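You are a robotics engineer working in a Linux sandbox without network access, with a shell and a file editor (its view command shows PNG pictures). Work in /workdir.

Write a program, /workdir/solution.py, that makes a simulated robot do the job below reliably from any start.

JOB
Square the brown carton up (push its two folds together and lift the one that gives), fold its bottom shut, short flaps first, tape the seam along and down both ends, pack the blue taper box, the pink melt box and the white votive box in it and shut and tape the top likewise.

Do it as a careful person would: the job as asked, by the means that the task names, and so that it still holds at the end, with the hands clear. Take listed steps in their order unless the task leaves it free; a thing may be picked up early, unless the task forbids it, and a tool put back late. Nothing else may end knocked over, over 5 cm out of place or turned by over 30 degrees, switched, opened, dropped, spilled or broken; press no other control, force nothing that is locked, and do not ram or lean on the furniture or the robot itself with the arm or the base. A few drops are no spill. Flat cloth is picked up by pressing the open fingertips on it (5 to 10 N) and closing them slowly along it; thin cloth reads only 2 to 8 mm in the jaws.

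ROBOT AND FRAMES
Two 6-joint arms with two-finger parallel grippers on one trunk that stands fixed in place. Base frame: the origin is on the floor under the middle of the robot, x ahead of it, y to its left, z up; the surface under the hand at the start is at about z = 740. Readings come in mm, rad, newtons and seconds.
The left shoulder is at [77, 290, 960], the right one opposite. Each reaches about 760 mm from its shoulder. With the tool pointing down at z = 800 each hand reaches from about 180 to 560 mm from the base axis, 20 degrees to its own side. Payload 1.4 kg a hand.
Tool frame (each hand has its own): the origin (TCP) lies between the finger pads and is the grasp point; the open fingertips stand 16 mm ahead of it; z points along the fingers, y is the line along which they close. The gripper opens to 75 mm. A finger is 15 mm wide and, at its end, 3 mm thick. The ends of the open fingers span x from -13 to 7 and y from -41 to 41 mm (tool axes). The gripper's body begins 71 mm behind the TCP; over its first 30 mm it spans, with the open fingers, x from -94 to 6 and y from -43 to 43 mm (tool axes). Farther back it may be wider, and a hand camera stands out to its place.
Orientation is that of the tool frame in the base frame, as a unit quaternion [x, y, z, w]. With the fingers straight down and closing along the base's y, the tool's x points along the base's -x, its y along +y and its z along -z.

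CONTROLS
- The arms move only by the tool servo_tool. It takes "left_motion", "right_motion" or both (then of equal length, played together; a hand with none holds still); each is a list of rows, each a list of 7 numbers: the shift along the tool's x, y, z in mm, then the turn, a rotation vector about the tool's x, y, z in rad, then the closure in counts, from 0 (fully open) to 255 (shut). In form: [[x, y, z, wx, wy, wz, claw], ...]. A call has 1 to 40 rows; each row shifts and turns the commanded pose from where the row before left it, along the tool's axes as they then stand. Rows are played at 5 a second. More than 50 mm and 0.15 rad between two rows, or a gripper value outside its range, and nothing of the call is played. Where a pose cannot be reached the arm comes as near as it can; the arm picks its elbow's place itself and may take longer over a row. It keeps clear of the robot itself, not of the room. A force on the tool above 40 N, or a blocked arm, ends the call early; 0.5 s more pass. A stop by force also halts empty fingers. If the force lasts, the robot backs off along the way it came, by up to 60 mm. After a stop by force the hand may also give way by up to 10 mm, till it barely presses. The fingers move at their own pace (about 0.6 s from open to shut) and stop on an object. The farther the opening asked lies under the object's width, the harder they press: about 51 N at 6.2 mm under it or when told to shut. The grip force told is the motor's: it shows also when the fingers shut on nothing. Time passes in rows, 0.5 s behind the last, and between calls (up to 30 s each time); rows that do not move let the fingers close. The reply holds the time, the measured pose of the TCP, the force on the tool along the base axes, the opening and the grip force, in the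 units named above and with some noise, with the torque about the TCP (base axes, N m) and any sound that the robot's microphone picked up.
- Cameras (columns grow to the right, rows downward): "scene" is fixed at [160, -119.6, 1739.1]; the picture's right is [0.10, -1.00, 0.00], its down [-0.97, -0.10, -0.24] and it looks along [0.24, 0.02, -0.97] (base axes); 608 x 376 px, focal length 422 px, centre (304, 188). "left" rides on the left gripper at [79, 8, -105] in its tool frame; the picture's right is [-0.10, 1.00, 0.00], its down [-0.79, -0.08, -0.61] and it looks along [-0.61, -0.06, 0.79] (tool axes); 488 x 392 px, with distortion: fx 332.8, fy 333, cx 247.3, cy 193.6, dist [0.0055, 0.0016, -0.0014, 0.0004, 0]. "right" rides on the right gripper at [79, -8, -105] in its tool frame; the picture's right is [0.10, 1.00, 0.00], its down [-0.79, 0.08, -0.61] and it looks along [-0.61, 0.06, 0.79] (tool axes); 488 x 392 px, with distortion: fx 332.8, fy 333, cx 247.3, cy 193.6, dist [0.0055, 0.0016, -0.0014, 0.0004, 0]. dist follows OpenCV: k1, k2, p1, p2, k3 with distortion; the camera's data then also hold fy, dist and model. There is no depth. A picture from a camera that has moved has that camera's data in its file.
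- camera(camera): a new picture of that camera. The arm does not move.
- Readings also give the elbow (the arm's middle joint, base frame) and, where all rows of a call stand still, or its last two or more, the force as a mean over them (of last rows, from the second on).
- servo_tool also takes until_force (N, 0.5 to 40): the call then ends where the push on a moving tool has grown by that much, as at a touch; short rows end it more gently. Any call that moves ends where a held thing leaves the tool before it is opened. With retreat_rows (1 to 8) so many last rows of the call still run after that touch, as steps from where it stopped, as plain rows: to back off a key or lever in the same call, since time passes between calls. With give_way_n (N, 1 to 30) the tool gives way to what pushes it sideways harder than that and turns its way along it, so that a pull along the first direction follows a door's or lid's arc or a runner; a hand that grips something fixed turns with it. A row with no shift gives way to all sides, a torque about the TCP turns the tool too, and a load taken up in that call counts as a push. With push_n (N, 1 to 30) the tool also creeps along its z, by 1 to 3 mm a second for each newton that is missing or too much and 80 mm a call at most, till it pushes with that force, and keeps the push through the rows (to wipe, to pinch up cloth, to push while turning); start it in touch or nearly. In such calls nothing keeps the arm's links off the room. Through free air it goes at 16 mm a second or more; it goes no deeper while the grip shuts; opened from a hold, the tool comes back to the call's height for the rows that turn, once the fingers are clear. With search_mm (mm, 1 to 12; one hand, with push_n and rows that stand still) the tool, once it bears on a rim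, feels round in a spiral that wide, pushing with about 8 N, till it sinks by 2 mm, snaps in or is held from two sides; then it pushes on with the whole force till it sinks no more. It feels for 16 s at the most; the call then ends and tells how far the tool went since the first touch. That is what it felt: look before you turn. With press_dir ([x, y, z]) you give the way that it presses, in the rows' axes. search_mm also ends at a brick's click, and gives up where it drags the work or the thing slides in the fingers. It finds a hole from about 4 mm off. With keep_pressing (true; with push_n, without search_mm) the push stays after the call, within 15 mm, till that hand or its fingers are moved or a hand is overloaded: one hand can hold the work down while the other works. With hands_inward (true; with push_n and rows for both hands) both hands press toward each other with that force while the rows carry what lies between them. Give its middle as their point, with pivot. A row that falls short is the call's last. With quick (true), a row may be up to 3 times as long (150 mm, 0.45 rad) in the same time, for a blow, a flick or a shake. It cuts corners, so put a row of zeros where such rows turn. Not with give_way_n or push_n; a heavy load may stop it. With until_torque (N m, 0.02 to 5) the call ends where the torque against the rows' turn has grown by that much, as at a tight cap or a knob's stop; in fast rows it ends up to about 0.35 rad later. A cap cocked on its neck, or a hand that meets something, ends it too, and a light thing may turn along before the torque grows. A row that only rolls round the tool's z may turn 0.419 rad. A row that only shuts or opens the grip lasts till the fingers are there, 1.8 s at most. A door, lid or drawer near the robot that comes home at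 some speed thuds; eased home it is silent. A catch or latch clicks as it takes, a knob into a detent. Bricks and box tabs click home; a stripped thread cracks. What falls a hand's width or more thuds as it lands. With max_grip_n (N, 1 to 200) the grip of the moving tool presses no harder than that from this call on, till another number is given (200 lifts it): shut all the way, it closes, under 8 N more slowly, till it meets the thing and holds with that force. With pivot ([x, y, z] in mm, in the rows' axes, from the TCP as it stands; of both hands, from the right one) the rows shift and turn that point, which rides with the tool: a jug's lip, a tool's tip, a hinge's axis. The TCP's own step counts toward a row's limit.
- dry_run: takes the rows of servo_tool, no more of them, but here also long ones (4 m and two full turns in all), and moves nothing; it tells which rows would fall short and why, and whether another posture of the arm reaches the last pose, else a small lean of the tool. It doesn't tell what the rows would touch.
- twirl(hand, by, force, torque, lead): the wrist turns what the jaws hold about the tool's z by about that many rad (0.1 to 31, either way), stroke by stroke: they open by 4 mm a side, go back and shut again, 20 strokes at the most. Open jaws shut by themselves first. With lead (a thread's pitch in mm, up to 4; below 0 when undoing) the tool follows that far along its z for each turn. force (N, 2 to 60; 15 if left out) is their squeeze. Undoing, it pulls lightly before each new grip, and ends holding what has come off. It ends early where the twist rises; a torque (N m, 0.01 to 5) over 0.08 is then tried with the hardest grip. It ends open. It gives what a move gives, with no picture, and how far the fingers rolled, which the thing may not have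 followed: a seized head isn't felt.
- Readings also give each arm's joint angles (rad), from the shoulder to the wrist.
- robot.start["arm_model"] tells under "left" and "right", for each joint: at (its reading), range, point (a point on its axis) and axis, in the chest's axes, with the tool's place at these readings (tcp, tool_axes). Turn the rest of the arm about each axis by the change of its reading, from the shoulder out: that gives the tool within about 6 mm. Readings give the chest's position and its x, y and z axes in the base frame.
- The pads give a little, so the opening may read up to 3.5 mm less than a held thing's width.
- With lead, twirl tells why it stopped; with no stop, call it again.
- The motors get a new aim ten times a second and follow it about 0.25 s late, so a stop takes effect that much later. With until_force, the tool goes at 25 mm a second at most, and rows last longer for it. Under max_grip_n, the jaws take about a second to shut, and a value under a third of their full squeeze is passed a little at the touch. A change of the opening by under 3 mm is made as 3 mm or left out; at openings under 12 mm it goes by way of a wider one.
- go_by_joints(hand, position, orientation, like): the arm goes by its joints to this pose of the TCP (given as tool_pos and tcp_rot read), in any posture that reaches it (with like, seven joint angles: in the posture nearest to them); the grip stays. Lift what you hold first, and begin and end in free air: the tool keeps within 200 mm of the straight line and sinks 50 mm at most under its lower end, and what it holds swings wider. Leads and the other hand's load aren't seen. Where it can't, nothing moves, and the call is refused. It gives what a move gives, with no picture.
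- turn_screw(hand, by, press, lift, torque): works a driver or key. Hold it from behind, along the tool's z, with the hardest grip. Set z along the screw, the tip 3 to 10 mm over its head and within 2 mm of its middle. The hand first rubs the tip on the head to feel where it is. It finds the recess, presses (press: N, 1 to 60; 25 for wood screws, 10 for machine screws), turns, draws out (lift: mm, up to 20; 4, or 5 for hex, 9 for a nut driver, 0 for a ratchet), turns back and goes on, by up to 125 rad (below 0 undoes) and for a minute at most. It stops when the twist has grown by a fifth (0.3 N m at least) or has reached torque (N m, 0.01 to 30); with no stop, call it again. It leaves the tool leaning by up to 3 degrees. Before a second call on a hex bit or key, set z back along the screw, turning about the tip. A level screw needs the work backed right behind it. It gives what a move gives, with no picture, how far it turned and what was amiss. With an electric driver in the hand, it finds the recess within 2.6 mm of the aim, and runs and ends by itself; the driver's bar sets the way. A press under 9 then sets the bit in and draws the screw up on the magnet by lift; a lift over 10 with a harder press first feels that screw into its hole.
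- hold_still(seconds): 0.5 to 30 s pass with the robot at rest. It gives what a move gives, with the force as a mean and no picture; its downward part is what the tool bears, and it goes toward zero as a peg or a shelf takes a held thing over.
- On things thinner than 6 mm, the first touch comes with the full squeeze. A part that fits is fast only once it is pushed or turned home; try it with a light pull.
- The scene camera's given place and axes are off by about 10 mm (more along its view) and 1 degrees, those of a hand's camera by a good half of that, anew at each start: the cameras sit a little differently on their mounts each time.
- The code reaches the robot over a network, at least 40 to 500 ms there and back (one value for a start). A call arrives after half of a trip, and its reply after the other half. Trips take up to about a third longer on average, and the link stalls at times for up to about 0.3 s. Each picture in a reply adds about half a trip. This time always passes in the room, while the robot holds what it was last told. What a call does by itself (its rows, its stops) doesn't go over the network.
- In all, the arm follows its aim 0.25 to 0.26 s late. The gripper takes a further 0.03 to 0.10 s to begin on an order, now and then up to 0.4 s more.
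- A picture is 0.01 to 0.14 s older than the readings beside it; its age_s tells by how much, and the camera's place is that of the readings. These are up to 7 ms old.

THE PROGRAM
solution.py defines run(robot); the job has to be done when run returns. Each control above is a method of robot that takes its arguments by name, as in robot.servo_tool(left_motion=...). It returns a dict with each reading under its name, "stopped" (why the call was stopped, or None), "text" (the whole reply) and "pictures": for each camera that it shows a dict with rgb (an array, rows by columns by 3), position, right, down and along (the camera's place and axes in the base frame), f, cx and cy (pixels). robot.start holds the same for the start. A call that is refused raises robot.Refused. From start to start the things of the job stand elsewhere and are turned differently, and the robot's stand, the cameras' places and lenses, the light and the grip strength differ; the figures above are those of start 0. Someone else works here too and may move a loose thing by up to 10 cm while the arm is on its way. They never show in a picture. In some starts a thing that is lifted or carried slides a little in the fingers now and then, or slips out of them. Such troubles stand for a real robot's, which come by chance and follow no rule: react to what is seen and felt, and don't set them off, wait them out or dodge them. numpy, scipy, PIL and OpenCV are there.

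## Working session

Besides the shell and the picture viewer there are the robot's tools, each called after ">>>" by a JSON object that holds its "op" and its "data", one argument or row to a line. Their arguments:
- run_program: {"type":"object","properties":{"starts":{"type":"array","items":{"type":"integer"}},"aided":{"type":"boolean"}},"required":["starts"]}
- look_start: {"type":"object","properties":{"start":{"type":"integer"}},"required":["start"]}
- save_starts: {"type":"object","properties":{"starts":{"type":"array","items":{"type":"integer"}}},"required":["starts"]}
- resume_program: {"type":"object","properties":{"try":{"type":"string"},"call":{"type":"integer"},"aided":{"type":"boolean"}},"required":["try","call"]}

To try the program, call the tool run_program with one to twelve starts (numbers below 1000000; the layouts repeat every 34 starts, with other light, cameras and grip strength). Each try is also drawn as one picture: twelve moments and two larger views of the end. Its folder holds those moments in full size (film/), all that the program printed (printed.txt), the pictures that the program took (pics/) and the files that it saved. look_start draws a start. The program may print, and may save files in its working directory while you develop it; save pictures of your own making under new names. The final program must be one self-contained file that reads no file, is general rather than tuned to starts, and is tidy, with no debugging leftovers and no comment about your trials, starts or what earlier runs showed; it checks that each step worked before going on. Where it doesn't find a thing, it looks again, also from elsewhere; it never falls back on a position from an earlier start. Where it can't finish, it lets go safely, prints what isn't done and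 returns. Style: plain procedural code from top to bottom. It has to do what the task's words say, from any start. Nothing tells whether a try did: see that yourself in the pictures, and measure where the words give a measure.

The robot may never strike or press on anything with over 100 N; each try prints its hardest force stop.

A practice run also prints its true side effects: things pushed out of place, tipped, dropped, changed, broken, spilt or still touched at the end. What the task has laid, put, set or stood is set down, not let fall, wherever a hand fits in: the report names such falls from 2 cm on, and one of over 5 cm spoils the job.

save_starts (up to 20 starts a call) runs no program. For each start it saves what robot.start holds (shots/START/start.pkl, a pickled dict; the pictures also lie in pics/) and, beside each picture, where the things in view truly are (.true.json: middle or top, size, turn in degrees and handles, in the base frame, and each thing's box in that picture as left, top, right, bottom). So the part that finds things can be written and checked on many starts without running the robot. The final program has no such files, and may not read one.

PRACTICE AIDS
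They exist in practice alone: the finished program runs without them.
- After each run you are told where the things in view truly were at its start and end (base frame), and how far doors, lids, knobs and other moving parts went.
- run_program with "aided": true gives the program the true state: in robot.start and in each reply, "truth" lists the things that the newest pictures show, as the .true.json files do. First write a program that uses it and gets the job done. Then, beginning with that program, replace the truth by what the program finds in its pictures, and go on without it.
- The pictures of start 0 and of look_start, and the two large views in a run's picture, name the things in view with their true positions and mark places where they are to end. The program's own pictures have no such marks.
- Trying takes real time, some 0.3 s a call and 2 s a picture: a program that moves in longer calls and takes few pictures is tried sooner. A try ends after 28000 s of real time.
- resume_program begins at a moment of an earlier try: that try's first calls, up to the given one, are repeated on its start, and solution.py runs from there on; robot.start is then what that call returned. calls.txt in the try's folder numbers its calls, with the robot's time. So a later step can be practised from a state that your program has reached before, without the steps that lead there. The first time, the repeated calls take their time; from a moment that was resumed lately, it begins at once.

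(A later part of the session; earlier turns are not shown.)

```bash
cd /workdir && cat src/b_vision.py src/b_vision2.py src/b_vision3.py
```

```text
# ---------------------------------------------------------------- pictures

def shoot(name):
    """A new picture with its camera's data."""
    view = call('camera', camera=name)['pictures'][name]
    image = np.asarray(view['rgb'], np.float32)
    lens = np.array([[view['f'], 0, view['cx']], [0, view.get('fy', view['f']), view['cy']], [0, 0, 1]])
    if any(view.get('dist', ())):
        image = cv2.undistort(image, lens, vec(*view['dist']))
    given = vec(*view['position']), np.column_stack([view['right'], view['down'], view['along']])
    camera = dict(name=name, image=image, lens=lens, given=given, reading=reading(name) if name in HANDS else None)
    camera = placed(camera, ARM[name]['errors'] if name in HANDS else ROOM.get('scene errors', EXACT))
    camera['tint'] = tints(camera)
    return dict(camera, shown=1 - arms_in(camera))


def placed(camera, errors):
    """The camera where it truly is, with these errors of its mount and of its arm."""
    spot, axes = camera['given']
    shift, turn = errors[-6:-3], matrix(np.radians(errors[-3:]))
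    if camera['name'] not in HANDS:
        return dict(camera, place=spot + shift, axes=turn @ axes)
    q, p, R = camera['reading']
    true_p, true_R = corrected(camera['name'], q, p, R, errors)
    return dict(camera, place=true_p + true_R @ (R.T @ (spot - p) + shift), axes=true_R @ turn @ R.T @ axes)


def project(camera, points):
    rays = (np.asarray(points, float) - camera['place']) @ camera['axes'] @ camera['lens'].T
    return rays[..., :2] / np.maximum(rays[..., 2:], 1)


def sample(camera, image, points):
    """The image's values at a grid of points in the room."""
    return cv2.remap(np.float32(image), np.float32(project(camera, points)), None, cv2.INTER_LINEAR)


def overhead(camera, image, middle, half, step):
    """The camera turned to look straight down on a square about a point, with `step` mm to a pixel."""
    size, axes = int(2 * half / step) + 1, np.diag([1.0, -1.0, -1.0])
    ray = (middle - camera['place']) @ axes
    lens = np.array([[ray[2], 0, half - ray[0]], [0, ray[2], half - ray[1]], [0, 0, step]]) / step
    warp = lens @ axes @ camera['axes'] @ np.linalg.inv(camera['lens'])
    return dict(place=camera['place'], axes=axes, lens=lens, image=cv2.warpPerspective(image, warp, (size, size)))


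def outline(camera, solids):
    """A mask of what some convex solids, each given by its corners, cover in the picture."""
    mask = np.zeros(camera['image'].shape[:2], np.uint8)
    for corners in solids:
        pixels = np.clip(project(camera, corners) * 16, -1e5, 1e5).round().astype(np.int32)
        cv2.fillConvexPoly(mask, cv2.convexHull(pixels), 1, shift=4)
    return mask


def widened(mask, pixels):
    return cv2.dilate(mask, cv2.getStructuringElement(cv2.MORPH_ELLIPSE, (2 * pixels + 1,) * 2))


def tones(rgb):
    """Logarithms of brightness, of red over green and of blue over green."""
    red, green, blue = np.moveaxis(np.log(rgb + 4), -1, 0)
    return np.stack([np.log(rgb.mean(axis=-1) + 4), red - green, blue - green], axis=-1)


def tints(camera):
    """The picture's tones, counted from the table's light grey."""
    values = tones(overhead(camera, camera['image'], vec(500, 0, TABLE), 560, 8)['image']).reshape(-1, 3)
    values = values[(values[:, 0] > 4.2) & (np.abs(values[:, 1:]) < 0.2).all(axis=1)]
    grey = np.median(values, axis=0) if len(values) else vec(5, 0, 0)
    for width in (0.08, 0.05, 0.04, 0.04):
        weights = np.exp(-(((values - grey) / (6 * width, width, width)) ** 2).sum(axis=1))
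        grey = (weights @ values + 1e-6 * grey) / (weights.sum() + 1e-6)
    return (tones(camera['image']) - grey).astype(np.float32)


TINTS = dict(card=(-0.4, 0.22, -0.33), blue=(-0.55, -0.41, 0.46), pink=(0.05, 0.38, 0.11), green=(-0.65, -0.47, -0.33),
             orange=(-0.45, 0.41, -0.72), wood=(0.1, 0.14, -0.3), dark=(-1.3, 0, 0), table=(0, 0, 0))


def likeness(tint, wanted, others):
    """From 1, where the picture has one of the wanted tints, to -1, where it has one of the others."""
    def away(choices):
        return np.min([np.linalg.norm((tint - np.float32(c)) * np.float32([0.25, 1, 1]), axis=-1) for c in choices], axis=0)
    return np.clip((away(others) - away(wanted)) / 0.15, -1, 1)


def arms_in(camera):
    """A mask of what the arms hide."""
    masks = {hand: np.zeros(camera['image'].shape[:2], np.uint8) for hand in HANDS}
    for hand in HANDS:
        middles, radii = balls(hand, joints(hand), opening(hand))
        for middle, radius in zip(middles, radii):
            depth = (middle - camera['place']) @ camera['axes'][:, 2]
            if depth > radius:
                pixel = np.clip(project(camera, middle), -1e4, 1e4).astype(int).tolist()
                cv2.circle(masks[hand], pixel, int(camera['lens'][0, 0] * (radius + 8) / depth), 1, -1)
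    if camera['name'] in HANDS:
        tint = cv2.blur(camera['tint'], (3, 3))
        dark = (np.linalg.norm(tint[..., 1:], axis=-1) < 0.16) & (tint[..., 0] < -0.55)
        masks[camera['name']] &= widened(cv2.erode(np.uint8(dark), np.ones((5, 5))), 5)
    return masks['left'] | masks['right']


def whiteness(camera, point):
    """From 1, where the picture is brighter than the grey about it, to -1, for a box near a point; print does not count."""
    scale = camera['lens'][0, 0] / norm(point - camera['place'])
    bright, colour = camera['tint'][..., 0], cv2.blur(np.linalg.norm(camera['tint'][..., 1:], axis=-1), (3, 3))
    bright = cv2.morphologyEx(cv2.GaussianBlur(bright, (3, 3), 0), cv2.MORPH_CLOSE, np.ones((int(4 * scale) * 2 + 3,) * 2))
    around, window = -0.5, (int(170 * scale),) * 2
    for _ in range(4):
        grey = np.float32((colour < 0.12) & (bright > around - 0.22))
        around = cv2.blur(bright * grey, window) / (cv2.blur(grey, window) + 1e-3)
    return np.clip(np.minimum((bright - around - 0.04) / 0.07, (0.19 - colour) / 0.05), -1, 1) * camera['shown']


def signs(camera, *colours):
    """From 1, where the picture shows one of these colours, over 0, where it is hidden, to -1."""
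    others = [tint for name, tint in TINTS.items() if name not in colours and (name != 'wood' or camera['name'] == 'scene')]
    return likeness(camera['tint'], [TINTS[name] for name in colours], others) * camera['shown']


def locate(camera, evidence, shape, guess, reach, yaws, loose=(), rim=0.0):
    """The pose (x, y, yaw and what else is loose) in which a shape covers the evidence best, and how well it does.

    It is sought within `reach` of the guess, in the given turns from it; `rim` weighs a clear margin round it.
    """
    def view(at, margin, step):
        corners = np.vstack(shape(*at))
        middle = (corners.min(axis=0) + corners.max(axis=0)) / 2
        plain = overhead(camera, evidence[:1, :1], middle, 0, 1)
        return overhead(camera, evidence, middle, np.linalg.norm(project(plain, corners), axis=1).max() + margin, step)

    def pattern(top, at, step):
        inside = outline(top, shape(*at))
        return inside * np.float32(1 + rim) - rim * widened(inside, round(12 / step)) if rim else inside

    guess = vec(*guess)
    wide, narrow, best = view(guess, reach + 16, 4), view(guess, 16, 4), (-np.inf, guess)
    for yaw in yaws:
        at = guess + np.eye(len(guess))[2] * yaw
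        scores = cv2.matchTemplate(wide['image'], np.float32(pattern(narrow, at, 4)), cv2.TM_CCORR)
        _, score, _, spot = cv2.minMaxLoc(scores)
        at[:2] += (spot + narrow['lens'][:2, 2] - wide['lens'][:2, 2]) * (4, -4)
        best = max(best, (score, at), key=lambda pair: pair[0])

    def fitness(at):
        strain = sum(((value - usual) / give) ** 2 for value, usual, give in zip(at[3:], guess[3:], loose))
        return cv2.mean(top['image'] * pattern(top, at, step))[0] * top['image'].size * step ** 2 - 100 * strain

    at = best[1]
    for step, strides in ((2, (8, 4, 2)), (0.8, (1, 0.5))):
        top = view(at, 30, step)
        score = fitness(at)
        for stride in strides:
            for _ in range(12):
                before, first = score, at
                for change in [*np.diag(vec(1, 1, 0.6, *[1] * len(loose)) * stride), None]:
                    change = at - first if change is None else change
                    for trial in (at + change, at - change):
                        if (value := fitness(trial)) > score:
                            at, score = trial, value
                            break
                if score == before:
                    break
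    inside = outline(top, shape(*at))
    border, margin = (widened(part, 15) - widened(part, 4) for part in (1 - inside, inside))
    return at, (cv2.mean(top['image'], border)[0], -cv2.mean(top['image'], margin)[0], score * (1000 / step / top['lens'][0, 0]) ** 2)


# ---------------------------------------------------------------- the shapes of things

LENGTH, WIDTH, DEPTH, FLAP, BOARD = 210.0, 150.0, 101.0, 75.0, 3.5
SIZES = {'blue': (165, 48, 26), 'pink': (105, 52, 34), 'white': (125, 44, 40)}
CUBE = np.array([(a, b, c) for a in (0, 1) for b in (0, 1) for c in (0, 1)], float)


def slab(corner, *edges):
    return corner + CUBE @ np.array(edges)


def box_shape(name, x, y, yaw, low=0, base=TABLE):
    length, width, height = SIZES[name]
    along, across = heading(yaw) * length, heading(yaw + 90) * width
    return [slab(vec(x, y, base + low) - (along + across) / 2, along, across, Z * (height - low))]


def lying_shape(x, y, yaw, angle):
    """The carton on its side, opened by an angle; x and y are its middle when it is flat."""
    right, ahead = heading(yaw), heading(yaw + 90)
    fold, rise = vec(x, y, TABLE + BOARD) - right * (LENGTH + WIDTH) / 2, right * cos(angle) + Z * sin(angle)
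    out, long, short = Z * cos(angle) - right * sin(angle), ahead * (DEPTH + 2 * FLAP), ahead * (DEPTH + 2 * FLAP - 2 * BOARD)
    return [slab(fold - long / 2, right * LENGTH, long, -Z * BOARD),
            slab(fold - long / 2 + rise * WIDTH, right * LENGTH, long, Z * BOARD),
            slab(fold - short / 2, rise * WIDTH, short, out * BOARD),
            slab(fold - short / 2 + right * LENGTH, rise * WIDTH, short, -out * BOARD)]


def standing_shape(rim, x, y, yaw, shear, *bends):
    """The carton's walls and upper flaps; these are bent in by their angles: near end, far end, near side, far side."""
    along, across, solids = heading(yaw), heading(yaw + 90 + shear), []
    for bend, (out, side) in zip(bends, ((along * LENGTH, across * WIDTH), (-along * LENGTH, across * WIDTH),
                                         (across * WIDTH, along * LENGTH), (-across * WIDTH, along * LENGTH))):
        high = rim - TABLE - BOARD * (norm(side) < norm(out))
        normal, foot = unit(out - side * (side @ out) / (side @ side)), vec(x, y, TABLE) + (out - side) / 2
        solids += [slab(foot - unit(side) * 2, side + unit(side) * 4, Z * high, normal * BOARD),
                   slab(foot + Z * high + unit(side) * 3, side - unit(side) * 6, (Z * cos(bend) - normal * sin(bend)) * FLAP,
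                        (normal * cos(bend) + Z * sin(bend)) * BOARD)]
    if rim < TABLE + DEPTH + FLAP / 2:
        solids.append(slab(vec(x, y, TABLE) - (along * LENGTH + across * WIDTH) / 2, along * LENGTH, across * WIDTH, Z))
    return solids


def height_of(carton):
    return carton['rim'] + BOARD + FLAP * cos(min(carton['bends']))


def gun_shape(x, y, yaw):
    """The tape gun's green hub and handle; x and y are the middle of the hub."""
    along, across = heading(yaw), heading(yaw + 90)
    hub = [vec(x, y, TABLE + 56) + heading(turn) * 37 for turn in range(0, 360, 15)]
    return [np.array(hub), slab(vec(x, y, TABLE + 12) - along * 191 - across * 38, along * 130, across * 22, Z * 34)]


# ---------------------------------------------------------------- calibration

EYE, GAZE = vec(79, 0, -105), unit(vec(-0.49, 0, 0.88))   # a hand's camera, and a line just over its fingertips
APEX = vec(5, 0, 15)                                      # the end of the shut fingers as that camera sees it
ARM_SPREAD = vec(1.2, 0.8, 0.8, 3.5, 2.5, 1.3, 20, 20, 20, 3.5, 3.5, 3.5, 0.5, 0.5, 0.5)
SCENE_SPREAD = vec(7, 7, 12, 0.8, 0.8, 0.7)


def viewpoint(hand, target, distance, lean, turn):
    """A posture in which the hand's camera looks at a point, leaning by a vector and with its top toward a bearing."""
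    R = frame(lean - Z, heading(turn)) @ frame(GAZE, X).T
    return best_posture(hand, target, R, EYE + GAZE * distance, (7, 7, 7), 8)


def viewpoints(hand, target, count):
    """Free postures, as unlike each other as may be, in which the hand's camera looks at a point."""
    out, found = bearing(target - shoulder(hand)), []
    for distance, side, turn in product((300, 420, 540), range(-120, 121, 30), (-110, -40, 40, 110)):
        if distance > 500 and len(found) > 3 * count:
            break
        q = viewpoint(hand, target, distance, heading(out + side) * distance / 520, out + 180 + turn)
        p, R, points, _ = forward(hand, q)
        aimed = unit(target - p - R @ EYE) @ R @ GAZE > cos(10)
        if aimed and p[0] < 540 and p[2] > TABLE + 100 and points[3][0] > 150 and q[2] > 0.55 and q[1] > -0.5 and clearance(hand, q, 0) > 50:
            found.append(q)
    chosen = found[:1]
    while len(chosen) < min(count, len(found)):
        chosen.append(max(found, key=lambda q: min(norm((q - other) * (2, 1, 1, 1, 1.5, 0.6)) for other in chosen)))
    return sorted(chosen, key=lambda q: q[5])


def find_apex(cameras):
    """The pixel where the shut fingers end, from pictures of one hand's camera before changing backgrounds."""
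    _, p, R = cameras[0]['reading']
    u, v = project(placed(cameras[0], EXACT), p + R @ APEX).astype(int)
    bright = np.percentile([camera['image'].mean(axis=2) for camera in cameras], 70, axis=0)
    window = cv2.GaussianBlur(bright, (3, 3), 0)[v - 40:v + 50, u - 50:u + 50]
    dark = window < (np.percentile(window[-15:], 8) + np.percentile(window[:15], 20)) / 2
    labels = cv2.connectedComponents(np.uint8(dark))[1]
    rows, columns = np.nonzero(labels == np.bincount(labels[-5:][dark[-5:]], minlength=1).argmax())
    return vec(columns[rows < rows.min() + 8].mean() + u - 50, rows.min() + v - 40)


def find_edges(camera, evidence, solids, reach):
    """Points of the solids' outline, its normals there and the pixels where the evidence shows that edge cleanly."""
    covered, points, normals = outline(camera, solids), [], []
    for corners in solids:
        pixels = project(camera, corners)
        hull = cv2.convexHull(np.float32(pixels), returnPoints=False).ravel()
        for a, b in zip(hull, np.roll(hull, -1)):
            count = int(norm(corners[b] - corners[a]) / 12)
            for share in (np.arange(count) + 1) / (count + 1):
                points.append(corners[a] + (corners[b] - corners[a]) * share)
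                normals.append(unit(pixels[b] - pixels[a])[::-1] * (1, -1))
    points, normals, offsets = np.array(points), np.array(normals), np.arange(-reach, reach + 0.1, 0.5)
    lines = np.float32(project(camera, points)[:, None] + normals[:, None] * offsets[:, None])
    profiles = cv2.remap(evidence, lines, None, cv2.INTER_LINEAR)
    outer = ~cv2.remap(covered, lines, None, cv2.INTER_NEAREST)[:, len(offsets) // 2 + 4].astype(bool)
    step = np.clip(np.cumsum(profiles, axis=1).argmax(axis=1), 6, len(offsets) - 8)
    near = np.take_along_axis(profiles, step[:, None] + np.arange(-6, 8), axis=1)
    clean = outer & (near[:, :3].min(axis=1) > 0.4) & (near[:, -3:].max(axis=1) < -0.6)
    shift = offsets[step] + 0.25 + np.clip(near / 0.5, -1, 1).sum(axis=1) / 4
    return points[clean], normals[clean], (project(camera, points) + normals * shift[:, None])[clean]


def calibrate(cameras, flat):
    """Finds the errors of both arms and of all cameras from their pictures of the flat carton."""
    spread = np.r_[ARM_SPREAD, ARM_SPREAD, SCENE_SPREAD, 30, 30, 3]
    middle, solids = vec(*flat[:2], TABLE), lying_shape(*flat)
    own = {hand: [camera for camera in cameras if camera['name'] == hand] for hand in HANDS}
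    apex = {hand: find_apex(own[hand]) for hand in HANDS}
    home = {hand: posture(hand, level(shoulder(hand)) + vec(390, 0, 36), frame(-Z, -X)) for hand in HANDS}

    def errors(x, name):
        return dict(left=x[:15], right=x[15:30], scene=x[30:36])[name]

    def from_carton(x, camera):
        """The camera, moved so that it sees the carton as the errors x have it."""
        camera, back = placed(camera, errors(x, camera['name'])), about(Z, -x[38])
        return dict(camera, place=middle + back @ (camera['place'] - middle - vec(*x[36:38], 0)), axes=back @ camera['axes'])

    def gaps(x):
        return [((project(from_carton(x, camera), points) - pixels) * normals).sum(axis=1)
                for camera, (points, normals, pixels) in zip(cameras, edges)]

    def misfit(scaled, width):
        x, parts = scaled * spread, [scaled]
        parts += [np.arctan(gap / width) * width * 0.26 for gap in gaps(x)]
        for hand in HANDS:
            camera = placed(own[hand][0], errors(x, hand))
            p, R = corrected(hand, *camera['reading'], errors(x, hand))
            parts.append(np.arctan((project(camera, p + R @ APEX) - apex[hand]) / 12) * 18)
            parts.append((forward(hand, home[hand], errors(x, hand))[0] - forward(hand, home[hand], EXACT)[0]) / 4)
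        return np.concatenate(parts)

    edges, x, evidences = [], 0 * spread, [signs(camera, 'card') for camera in cameras]
    for camera, evidence in zip(cameras, evidences):
        seen = locate(camera, evidence, lying_shape, flat, 60, (-6, 0, 6), (0.5,))[0]
        points, normals, pixels = find_edges(camera, evidence, lying_shape(*seen), 14)
        edges.append(((points - vec(*seen[:2], TABLE)) @ about(Z, seen[2] - flat[2]) + middle, normals, pixels))
    for width, reach in ((12, 22), (4, 12), (2, 8), (2, 8)):
        x = least_squares(misfit, x / spread, args=(width,), max_nfev=8).x * spread
        edges = [find_edges(from_carton(x, camera), evidence, solids, reach) for camera, evidence in zip(cameras, evidences)]
    check(np.mean([np.sum(np.abs(gap) < 2.5) > 15 for gap in gaps(x)]) > 0.6, 'the pictures of the carton disagree')
    for hand in HANDS:
        ARM[hand]['errors'] = errors(x, hand)
        adopt(hand)
    ROOM['scene errors'] = errors(x, 'scene')


# ---------------------------------------------------------------- finding things

def best_of(fits):
    return max(fits, key=lambda found: found[1][2])


def find_flat(camera):
    """The flat carton. The slits between its upper flaps lie off its middle, which tells its two ways round apart."""
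    def slits(turn):
        grid = heading(turn) * np.arange(-44, -15)[:, None, None] + heading(turn + 90) * np.r_[-115:-60:3, 60:115:3][:, None]
        bright = sample(camera, camera['tint'][..., 0], vec(x, y, TABLE + 9) + grid).mean(axis=1)
        return np.median(bright) - bright.min()

    evidence = signs(camera, 'card', 'orange')
    (x, y, yaw, _), fit = locate(camera, evidence, lying_shape, (480, -100, -90, 2), 300, range(-90, 90, 6), (2,), 0.5)
    return dict(middle=vec(x, y, TABLE), yaw=wrap(max(yaw, yaw + 180, key=slits)), open=2) if min(fit) > 0.2 else None


def find_lying(camera, flat):
    """The carton on its side, near where it lay, however far it is open."""
    evidence = signs(camera, 'card', 'orange')
    (x, y, yaw, angle), fit = best_of(locate(camera, evidence, lying_shape, (*flat['middle'][:2], flat['yaw'], angle), 110,
                                             range(-24, 25, 6), (30,), 0.5) for angle in (4, 40, 65, 88))
    return dict(middle=vec(x, y, TABLE), yaw=yaw, open=abs(angle)) if min(fit) > 0.2 else None


def find_box(camera, name, near=(500, 100), reach=400):
    """A box on the table; its yaw points toward the left arm."""
    shape = partial(box_shape, name, low=39 * (name == 'white'))
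    evidence = whiteness(camera, level(near)) if name == 'white' else signs(camera, name)
    (x, y, yaw), fit = locate(camera, evidence, shape, (*near[:2], 0), reach, range(0, 180, 10), (), 0.7)
    toward = bearing(shoulder('left') - vec(x, y, 0))
    sure = min(fit) > 0.25 and (name != 'white' or reach < 200 or fit[0] + fit[1] > 1.55)
    return dict(name=name, middle=vec(x, y, TABLE), yaw=toward + wrap(yaw - toward, 180)) if sure else None


def find_gun(camera, near=(500, -300), reach=400):
    (x, y, yaw), fit = locate(camera, signs(camera, 'green'), gun_shape, (*near[:2], 0), reach, range(0, 360, 10), (), 0.5)
    return dict(name='gun', middle=vec(x, y, TABLE), yaw=wrap(yaw)) if min(fit) > 0.3 else None


def find_standing(camera, carton):
    """The standing carton, near where it is expected and with its flaps as expected, and the share of its top seam under tape."""
    guess = (*carton['middle'][:2], carton['yaw'], carton['shear'], *carton['bends'])
    loose = (carton['give'], *(2 if bend in (0, 90) else 8 for bend in carton['bends']))
    (x, y, yaw, shear, *_), fit = locate(camera, signs(camera, 'card', 'orange'), partial(standing_shape, carton['rim']),
                                         guess, 120, range(-30, 31, 6), loose, 0.5)
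    seam = heading(yaw) * np.arange(-95, 96, 5)[:, None, None] + heading(yaw + 90) * np.arange(-12, 13, 3)[:, None]
    tape = sample(camera, signs(camera, 'orange'), vec(x, y, height_of(carton)) + seam).mean(axis=1) > 0
    return dict(carton, middle=vec(x, y, TABLE), yaw=yaw, shear=shear, tape=tape.mean()) if min(fit) > 0.3 else None


def seek(what, find, hand, spots):
    """Looks for a thing with the scene camera, and then with a hand's camera from above some spots."""
    park()
    found = find(shoot('scene'))
    for spot in spots:
        if not found:
            out = bearing(level(spot) - shoulder(hand))
            travel(hand, forward(hand, viewpoint(hand, level(spot), 480, heading(out) * 0.35, out + 180))[:2])
            found = find(shoot(hand))
    check(found, 'the %s was not found' % what)
    return found


def measure_table(camera, solids):
    """The table's front edge, and where other things than these solids begin on the left."""
    tint = cv2.blur(camera['tint'], (3, 3))
    bare = (np.linalg.norm(tint[..., 1:], axis=-1) < 0.06) & (tint[..., 0] > -0.45) & (tint[..., 0] < 0.2)
    known = camera['shown'] * (1 - widened(outline(camera, solids), 5))
    ground = overhead(camera, np.float32((2 * bare - 1) * known), vec(500, 0, TABLE), 480, 4)['image']
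    x, y = np.meshgrid(np.arange(20, 981, 4), np.arange(480, -481, -4))
    rise = np.minimum(ground[:, 3:], -ground[:, :-3]).clip(0).sum(axis=0)
    front = x[0, np.argmax(np.convolve(rise, (1, 2, 1), 'same') * (np.abs(x[0, :-3] - 310) < 150))] + 6
    taken = cv2.morphologyEx(np.uint8(ground < -0.5), cv2.MORPH_OPEN, np.ones((7, 7))) > 0
    return front, y[taken & (x > front + 60) & (x < front + 290) & (y > 0)].min(initial=480)
```

```bash
cd /workdir && cat src/dev.py src/dev2.py body_std.py; cat pr.sh mk.sh mm.sh; cat t79.py t83.py t78.py
```

```text
# ======== dev harness
import pickle, glob, os, json, time, sys, traceback
np.set_printoptions(precision=1, suppress=True, linewidth=170)
DEV = dict(n=0, states={}, truth={}, seen={}, loud=0)
MOCK = os.environ.get('MOCK')
def say(*a, **k): print(*a, **k, file=DEV.setdefault('file', None) or DEV.update(file=open('diag.txt', 'w', 1)) or DEV['file'])
def ints(v): return '(' + ','.join('%d' % round(a) for a in v) + ')'
def where(skip=('play', 'move', 'press_on', 'travel', 'plan', 'where', 'call', 'servo', 'check', 'nearest', 'g', 'at', 'roll', 'fly')):
    f = [f for f in traceback.extract_stack() if f.name not in skip][-1]; return '%s:%d' % (f.name, f.lineno)
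def notes(r):
    return ' | '.join(l for l in r['text'].split('\n') if l and not l.startswith(('stops so far', 'left_', 'right_', 'time_s', 'chest', 'left joints', 'right joints', 'truth')))
def _truth(r):
    if isinstance(r.get('truth'), list):
        DEV['seen'] = {t['name']: t for t in r['truth']}; DEV['truth'].update(DEV['seen'])
def keep():
    DEV['states'][DEV['n']] = pickle.dumps((HAND, ROOM, {k: v for k, v in LINK['now'].items() if k not in ('pictures', 'arm_model')}, DEV['truth']))
def dump():
    keep(); pickle.dump(dict(states=DEV['states'], arm=ARM, log=DEV.get('log'), where=DEV.get('where')), open('states.pkl', 'wb')); pickle.dump(DEV.get('shots', []), open('shots.pkl', 'wb')); json.dump(DEV.get('marks', []), open('marks.json', 'w'))
_call = call
def call(control, **kw):
    r = _call(control, **kw); DEV['n'] += 1; _truth(r); DEV.setdefault('where', {})[DEV['n']] = where()
    if control != 'camera' and notes(r): say('   #%d' % DEV['n'], where(), notes(r)[:200])
    return r
_play = play
def play(ways, *a, **kw):
    try: _play(ways, *a, **kw)
    finally: keep()
    if kw.get('free'): DEV.setdefault('log', []).append((DEV['n'], where(), {h: (place(h) - ways[h][-1][0] - ways[h][-1][1] @ TIP, HAND[h]['load'] is None) for h in ways}))
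    if DEV['loud']:
        out = '#%d' % DEV['n']
        for h in ways:
            q, Q = pose(h); p, R = ways[h][-1][:2]
            out += ' %s %s e%s r%s F%s w%.0f' % (h[0].upper(), ints(p + R @ TIP), ints(q + Q @ TIP - p - R @ TIP), ints(np.degrees(rotvec(Q @ R.T))), ints(LINK['now'][h + '_ft_force']), opening(h))
        say(out, end=''); state()
def state(tag=''):
    out = ' ' + (tag and '#%d %ds %s' % (DEV['n'], LINK['now']['time_s'], tag))
    for k, t in sorted(DEV['seen'].items()):
        if k == 'brown carton': out += ' root%s y%d t%d' % (ints(t['centre']), t['yaw'], t['tilt'])
        elif k.startswith('brown carton') and 'now' in t and abs(t['now']) > 2.5 and 'back wall' not in k: out += ' %s=%d' % (''.join(w[0] for w in k.split()[2:]), t['now'])
        elif 'gun' in k and DEV.get('gun') or ' box' in k and DEV.get('boxes'): out += ' %s%s y%d t%d' % (k[0].upper(), ints(t['centre']), t['yaw'], t['tilt'])
    say(out); keep()
def sig(r): return [round(r['time_s'], 1)] + [round(v) for v in [*r['left_tool_pos'], *r['right_tool_pos']]]
def mark(index, name):
    call('hold_still', seconds=0.5); DEV.setdefault('marks', []).append((index, DEV['n'], sig(LINK['now']))); state('== %d %s [%s]' % (index, name, time.strftime('%H:%M')))
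def resume(robot):
    if robot.start.get('time_s', 0) > 0:
        me = np.array(sig(robot.start)); best = None
        for f in sorted(glob.glob('/workdir/runs/*/marks.json'))[-400:]:
            for index, n, s in json.load(open(f)):
                d = np.abs(me - s) @ ([5] + [1] * 6)
                if best is None or d < best[0]: best = d, f.split('/')[-2], index, n
        print('resumed', best); begin(robot, best[1], best[3]); return best[2]
    begin(robot); return 0
def stages(robot, first=None, last=99, skip=(), after=None, most=99):
    at = resume(robot); at = at if first is None else first; done = True; troubles = []
    for index, (name, tries, step) in enumerate(job()):
        if index < at or index in skip: continue
        if index > last: break
        if index > at or not index: mark(index, name)
        def logged():
            try: step()
            except (Trouble, robot.Refused) as e:
                tb = [f for f in traceback.extract_tb(e.__traceback__) if f.name not in ('logged', 'play', 'move', 'press_on', 'servo', 'check', 'plan', 'advance', 'g')]
                say('!! #%d %s: %s' % (DEV['n'], name, str(e)[:70]), ' '.join('%s:%d' % (f.name, f.lineno) for f in tb[-3:])); state(); troubles.append(index); raise
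        trouble = attempt(logged, min(tries, most)); dump()
        if trouble:
            mark(index, 'GAVE UP'); print('GAVE UP at', index, name, trouble, troubles); return
        if after: after(index)
    else: index += 1
    mark(index, 'end'); print('got to', index, 'troubles in', troubles)
def begin(robot, run=None, n=0):
    LINK.update(robot=robot, now=robot.start, heard=''); DEV['n'] = n
    if run:
        old = pickle.load(open(glob.glob('/workdir/runs/%s*' % run)[0] + '/states.pkl', 'rb'))
        ARM.update(old['arm']); DEV['states'] = {k: v for k, v in old['states'].items() if k <= n}
        if n not in DEV['states']: print('WARNING: state of call', max(DEV['states']))
        hand, room, now, DEV['truth'] = pickle.loads(DEV['states'][max(DEV['states'])]); HAND.update(hand); ROOM.update(room)
        if 'left_tool_pos' not in robot.start: LINK['now'] = now
    else: load_arms(robot.start)
    _truth(robot.start)
def run(robot):
    try: body(robot)
    except Exception: print(" <- ".join("%s:%d" % (f.name, f.lineno) for f in traceback.extract_tb(sys.exc_info()[2])[::-1]), repr(sys.exc_info()[1]))
    dump()
def snap(*names):
    for n in names: call('camera', camera=n)
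    keep()
def ang(n): return DEV['truth'].get('brown carton ' + n, {}).get('now')
def true_shear(): return ang('left wall') if 'brown carton left wall' in DEV['seen'] else ang('right wall') if 'brown carton right wall' in DEV['seen'] else 180 - (ang('back wall') or 178)
def true_carton():
    t = DEV['truth']['brown carton']; e = heading(t['yaw']); phi = true_shear(); r = vec(*t['centre'])
    up = r[2] < 830
    d = about(Z, -phi if up else phi) @ e; k = np.cross(Z, e) * (-1 if up else 1)
    c = r + d * 75 + k * 1.75
    yaw = 135 + wrap(t['yaw'] - 135, 180)
    return dict(middle=level(c), yaw=yaw, shear=wrap(bearing(d) - yaw - 90, 180), rim=r[2] + 50.5)
def true_gun():
    t = DEV['truth']['green tape gun']
    return dict(middle=level(vec(*t['centre']) + about(Z, t['yaw']) @ vec(32, 10, 0)), yaw=t['yaw'])
def true_flat():
    t = DEV['truth']['brown carton']
    return dict(middle=level(vec(*t['centre']) + heading(t['yaw']) * 75), yaw=t['yaw'], open=true_shear())
def true_box(name):
    t = [v for k, v in DEV['truth'].items() if k.startswith(name) and k.endswith('box')][0]
    c = level(t['centre']); az = bearing(c - shoulder('left'))
    return dict(name=name, middle=c, yaw=az + 180 + wrap(t['yaw'] - az, 180))
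def whole(h,q,gap=None):
    P,r=balls(h,q,gap); pts=forward(h,q)[2]
    return np.vstack([P,[pts[1]+(pts[2]-pts[1])*t for t in (0,0.33,0.66,1)]]),np.r_[r,[50]*4]
def apart(A,B): return (np.linalg.norm(A[0][:,None]-B[0][None],axis=2)-A[1][:,None]-B[1][None]).min()
def margin(h,q):
    rng=ARM[h]['range']; return np.degrees(np.minimum(q-rng[:,0]-[0,0,0.35,0,0,0],rng[:,1]-q)).min()
def shelf(h,q):
    P,r=balls(h,q); out=np.column_stack([P[:,0]-160,P[:,2]-870])
    return (np.linalg.norm(np.maximum(out,0),axis=1)+np.minimum(out.max(axis=1),0)-r).min()
def peek(hand, target, normal):
    """camera of hand looks at a wall's point from as straight as it can"""
    cam = vec(79, 8 if hand == 'left' else -8, -105); look = unit(vec(-0.45, 0, 0.89))
    for el, az in sorted(product((25, 40, 55, 68), (0, 30, -30, 55, -55)), key=lambda p: -cos(p[0]) * cos(p[1])):
        frm = about(Z, az) @ normal * cos(el) + Z * sin(el); best = None
        for roll, dist in product(range(0, 360, 45), (240,)):
            z = -frm; C = frame(z, np.cross(z, Z) + 1e-3 * X) @ about(Z, roll); R = C @ frame(look, X).T
            p = target + frm * dist - R @ cam; q, miss = inverse(hand, p, R, facing(hand, p), 25)
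            if miss < 1 and margin(hand, q) > 4 and clearance(hand, q, 75) > 25 and (best is None or margin(hand, q) > best[0]): best = margin(hand, q), p, R
        if best:
            travel(hand, (*best[1:], 0)); shoot(hand); return say('    peek #%d' % DEV['n'], el, az)
    say('no peek')
def contents():
    c = true_carton(); a, b = sides(c)
    say('    contents', [(k[0], ints(((vec(*t['centre']) - c['middle']) @ a, (vec(*t['centre']) - c['middle']) @ b, t['foot_top_z'][0], t['foot_top_z'][1], wrap(t['yaw'] - c['yaw'], 180), t['tilt']))) for k, t in DEV['seen'].items() if k.endswith(' box')], ints(c['middle'][:2]), '%d' % c['yaw'])
_shoot = shoot
def shoot(name):
    c = _shoot(name); keep()
    DEV.setdefault('shots', []).append(dict({k: v for k, v in c.items() if k not in ('image', 'tint', 'shown')}, n=DEV['n'], png=cv2.imencode('.png', np.dstack([np.uint8(c['image']), c['shown']]))[1], truth=dict(DEV['truth']), seen=list(DEV['seen']), room=pickle.dumps(ROOM), by=[f.name for f in traceback.extract_stack()][-4:-1]))
    return c
_locate = locate
def locate(*a, **k):
    at, fit = _locate(*a, **k); DEV.setdefault('fits', []).append((at, fit)); return at, fit
def watched(find, tell):
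    def g(camera, *a, **k):
        DEV['fits'] = []; found = find(camera, *a, **k); at, fit = max(DEV['fits'], key=lambda f: f[1][2])
        try: text = tell(found, at, *a, **k)
        except Exception as e: text = 'at' + ints(at)
        say('#%d' % DEV['n'], camera['name'][0], find.__name__[5:], 'NOT FOUND' * (not found), text, 'fit' + ints(100 * vec(*fit[:2])))
        return found
    return g
def off(b, t, period=180): return [*(b['middle'] - t['middle'])[:2], wrap(b['yaw'] - t['yaw'], period)]
def tell_box(b, at, name, *a, **k):
    t = true_box(name); return '%s %s err%s' % (name, ints([*t['middle'][:2], t['yaw']]), ints(off(b, t)))
def tell_flat(b, at, *a, **k):
    t = true_flat(); return '%s err%s' % (ints([*t['middle'][:2], t['yaw'], t['open']]), ints([*off(b, t, 360), b['open'] - t['open']]))
def tell_gun(b, at, *a, **k):
    t = true_gun(); return '%s err%s' % (ints([*t['middle'][:2], t['yaw']]), ints(off(b, t, 360)))
def tell_standing(b, at, *a, **k):
    t = true_carton(); up = b['rim'] < 900
    return ('tape%d ' % (b['tape'] * 100) if b['tape'] > 0.1 else '') + '%s err%s true%s' % (ints([*t['middle'][:2], t['yaw'], t['shear'], t['rim']]), ints([*off(b, t), b['shear'] - t['shear']]), ints([ang('%s %s flap' % (k, 'top' if up else 'bottom')) or 0 for k in ('left', 'right', 'front', 'back')]))
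find_box, find_flat, find_lying, find_gun, find_standing = watched(find_box, tell_box), watched(find_flat, tell_flat), watched(find_lying, tell_flat), watched(find_gun, tell_gun), watched(find_standing, tell_standing)

if MOCK:
    say = print
    def leads(hand, q, push): return np.zeros(6), np.full(6, 1e-4)
    _plan=plan
    def plan(ways,*a):
        st=_plan(ways,*a); n=len(next(iter(st.values()))); worst=[1e3,1e3,1e3]
        for i in range(1,n):
            q={h:(st[h][i]['q'] if h in st else HAND[h]['q']) for h in HANDS}
            worst=np.minimum(worst,[apart(whole('left',q['left']),whole('right',q['right'])),min(shelf(h,q[h]) for h in st),min(margin(h,q[h]) for h in st)])
        miss=max(norm(forward(h,s['q'])[0]-s['goal'][0]) for h in st for s in st[h])
        if worst[0]<25 or worst[1]<10 or worst[2]<3 or miss>2: print('CHECK #%d'%DEV['n'],'apart %d shelf %d margin %d'%tuple(worst),'miss %d'%miss,where())
        return st
    _nearest = nearest
    def nearest(hand, point, R, *a, **k):
        got = _nearest(hand, point, R, *a, **k); d = math.degrees(norm(rotvec(got @ R.T))); w = where(('nearest', 'where', 'at', 'hold', 'touch', '<listcomp>', '<dictcomp>', 'nip', 'on_box')).split(':')[0]
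        if w in os.environ.get('DEVS', '').split(): print('MOCK', w, ints(point), ints(np.degrees(rotvec(R.T @ got))))
        DEV.setdefault('dev', {})[w] = max(DEV.get('dev', {}).get(w, 0), round(d)); return got
    def shoot(name): return None
    def get_bearings(): park()
    def find_flat(camera): return dict(true_flat(), open=2) if 'brown carton' in DEV['truth'] else dict(middle=vec(400 + DX, -200 + DY, TABLE), yaw=-100, open=2)
    def find_lying(camera, flat): return dict(flat)
    def find_box(camera, name, *a): return dict(ROOM.get(name) or true_box(name))
    DX, DY = float(os.environ['DX']), float(os.environ['DY'])
    def find_gun(camera, *a): return dict(ROOM.get('gun') or dict(name='gun', middle=vec(443 + DX, -480 + DY, TABLE), yaw=6))
    def find_standing(camera, carton): return dict(carton, tape=float(carton['bends'][0] == 90))
    def measure_table(*a):
        return 200 + DX, 259 + DY
    _check = check
    def check(good, complaint): _check(good or 'reach' not in complaint, complaint)
    _grip = grip
    def grip(hand, gap, force=200):
        _grip(hand, gap, force); return 48 if hand == 'left' else 21.5
    def opening(hand): return 30
    _hook = hook_box
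    def hook_box(box):
        _hook(box); ROOM[box['name']] = dict(box, middle=box['middle'] + unit(level(shoulder('left')) - box['middle']) * 90)
    _square = square_up
    def square_up(flat): _square(flat); ROOM['flat'] = dict(flat, open=80)
    _stages = stages
    def stages(*a, **k): _stages(*a, **k); print('MOCK deviations', DEV.get('dev'))
def after(index):
    name = job()[index][0]
    if name.startswith('pack') and not MOCK: contents()
    if name.startswith('tape'):
        with suppress(Trouble):
            c = ROOM['carton']; a, b = sides(c); top = top_of(c)
            peek('left', top + a * 108 - Z * 25, a); park('left')
            peek('right', top - a * 108 - Z * 25, -a); park('right')
def body(robot):
    DEV['gun'] = 0; DEV['boxes'] = 0
    stages(robot, after=after)
for d in $(ls -d runs/$1 2>/dev/null || ls -d runs/$1*); do echo "--- $d"; cat $d/diag.txt $d/printed.txt | sed -E 's/ [bflr]bf=(89|90)//g; s/ [lr]w=(89|90)//g; s/ t90//g; s/ t0//g; s/ \(the readings are from after the stop\)//; s/; the commanded pose is now the measured one//' | grep -E "${G:-.}" | grep -vE "${V:-^$}" | cut -c1-${W:-170}; done
cat src/a_motion.py src/b_*.py src/c_steps.py src/d_*.py src/dev.py src/dev2.py body.py > solution.py && if [ -n "$1" ]; then python mock.py "$@" | grep -E 'MOCK|Trouble|Error|CHECK|!!|GAVE' | cut -c1-${W:-260} | tail -${T:-24}; fi
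sh mk.sh; for s in "$@"; do (python mock.py $s | grep -E 'MOCK|Trouble|Error|CHECK|!!|GAVE' | grep -vE "apart 2[0-4] .*tape_seam|margin [-]?[0-3] miss 0" | cut -c1-330 | uniq -f2 > /tmp/m$s.txt) & done; wait; for s in "$@"; do echo "-- $s"; cat /tmp/m$s.txt; done
exec(open('off.py').read())
import sys
for run in sys.argv[1:]:
    old=pickle.load(open(rundir(run)+'/states.pkl','rb')); w=old.get('where') or {}
    print('--',run); k=0; last=-9
    for n,s in sorted(old['states'].items()):
        if not w.get(n,'').startswith('fold_flap'): continue
        if n>last+3: k+=1
        last=n
        if k not in eval(os.environ.get('K','(3,4)')): continue
        at_call(run,n); ARM.update(old['arm']); c=ROOM['carton']; a,b=sides(c); t=true_carton(); o=place('left')-top_of(t); up=t['rim']<900
        g=HAND['left']['goal']; e=place('left')-g[0]-g[1]@TIP
        print(n,w[n][-4:],'tip',ints((o@a,o@b,o[2])),'err',ints((e@a,e@b,e[2])),'carton',ints(((t['middle']-c['middle'])@a,(t['middle']-c['middle'])@b,t['yaw']-c['yaw'])),'tilt',DEV['truth']['brown carton']['tilt'],'flaps',ints([ang('%s %s flap'%(k,'top' if up else 'bottom')) or 0 for k in('front','back')]),'F',ints(np.array([a,b,Z])@LINK['now']['left_ft_force']),'z',ints(100*np.array([a,b,Z])@pose('left')[1][:,2]))
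exec(open('off.py').read())
import sys
run=sys.argv[1]; hand=sys.argv[2]; a0,b0=map(int,sys.argv[3:5])
old=pickle.load(open(rundir(run)+'/states.pkl','rb')); w=old.get('where') or {}
print('--',run)
for n,s in sorted(old['states'].items()):
    if not a0<=n<=b0: continue
    at_call(run,n); ARM.update(old['arm']); c=ROOM['carton']; a,b=sides(c); B=np.array([a,b,Z]); t=true_carton(); o=place(hand)-top_of(t); up=t['rim']<900
    g=HAND[hand]['goal']; e=place(hand)-g[0]-g[1]@TIP
    box=' '.join(k[0]+ints((*(B@(vec(*v['centre'])-t['middle']))[:2],v['foot_top_z'][1]-t['rim'],wrap(v['yaw']-t['yaw'],180))) for k,v in sorted(DEV['truth'].items()) if k.endswith(' box')) if os.environ.get('B') else ''
    print(n,w.get(n,'')[:5]+w.get(n,'')[-4:],'tip',ints(B@o),'e',ints(B@e),'w%d'%opening(hand),'carton',ints((*(B@(t['middle']-c['middle']))[:2],t['yaw']-c['yaw'])),'t',DEV['truth']['brown carton']['tilt'],'flaps',ints([ang('%s %s flap'%(k,'top' if up else 'bottom')) or 0 for k in('left','right','front','back')]),'F',ints(B@LINK['now'][hand+'_ft_force']),'z',ints(100*B@pose(hand)[1][:,2]),box)
exec(open('off.py').read())
import sys
for run in sys.argv[2:]:
    old=pickle.load(open(rundir(run)+'/states.pkl','rb')); w=old.get('where') or {}
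    print('--',run); k=0; last=-9
    for n,s in sorted(old['states'].items()):
        if not w.get(n,'').startswith(sys.argv[1]): continue
        if n>last+3: k+=1
        last=n
        if k not in eval(os.environ.get('K','(1,)')): continue
        at_call(run,n); ARM.update(old['arm']); c=ROOM['carton']; a,b=sides(c); t=true_carton(); o=place('left')-top_of(t); up=t['rim']<900
        g=HAND['left']['goal']; e=place('left')-g[0]-g[1]@TIP
        print(n,w[n],'tip',ints((o@a,o@b,o[2])),'err',ints((e@a,e@b,e[2])),'w%d'%opening('left'),'carton',ints(((t['middle']-c['middle'])@a,(t['middle']-c['middle'])@b,t['yaw']-c['yaw'])),'tilt',DEV['truth']['brown carton']['tilt'],'flaps',ints([ang('%s %s flap'%(k,'top' if up else 'bottom')) or 0 for k in('left','right','front','back')]),'F',ints(np.array([a,b,Z])@LINK['now']['left_ft_force']),ints(np.degrees(joints('left'))),ints(np.degrees(np.array([a,b,Z])@rotvec(pose('left')[1]@g[1].T))))
```

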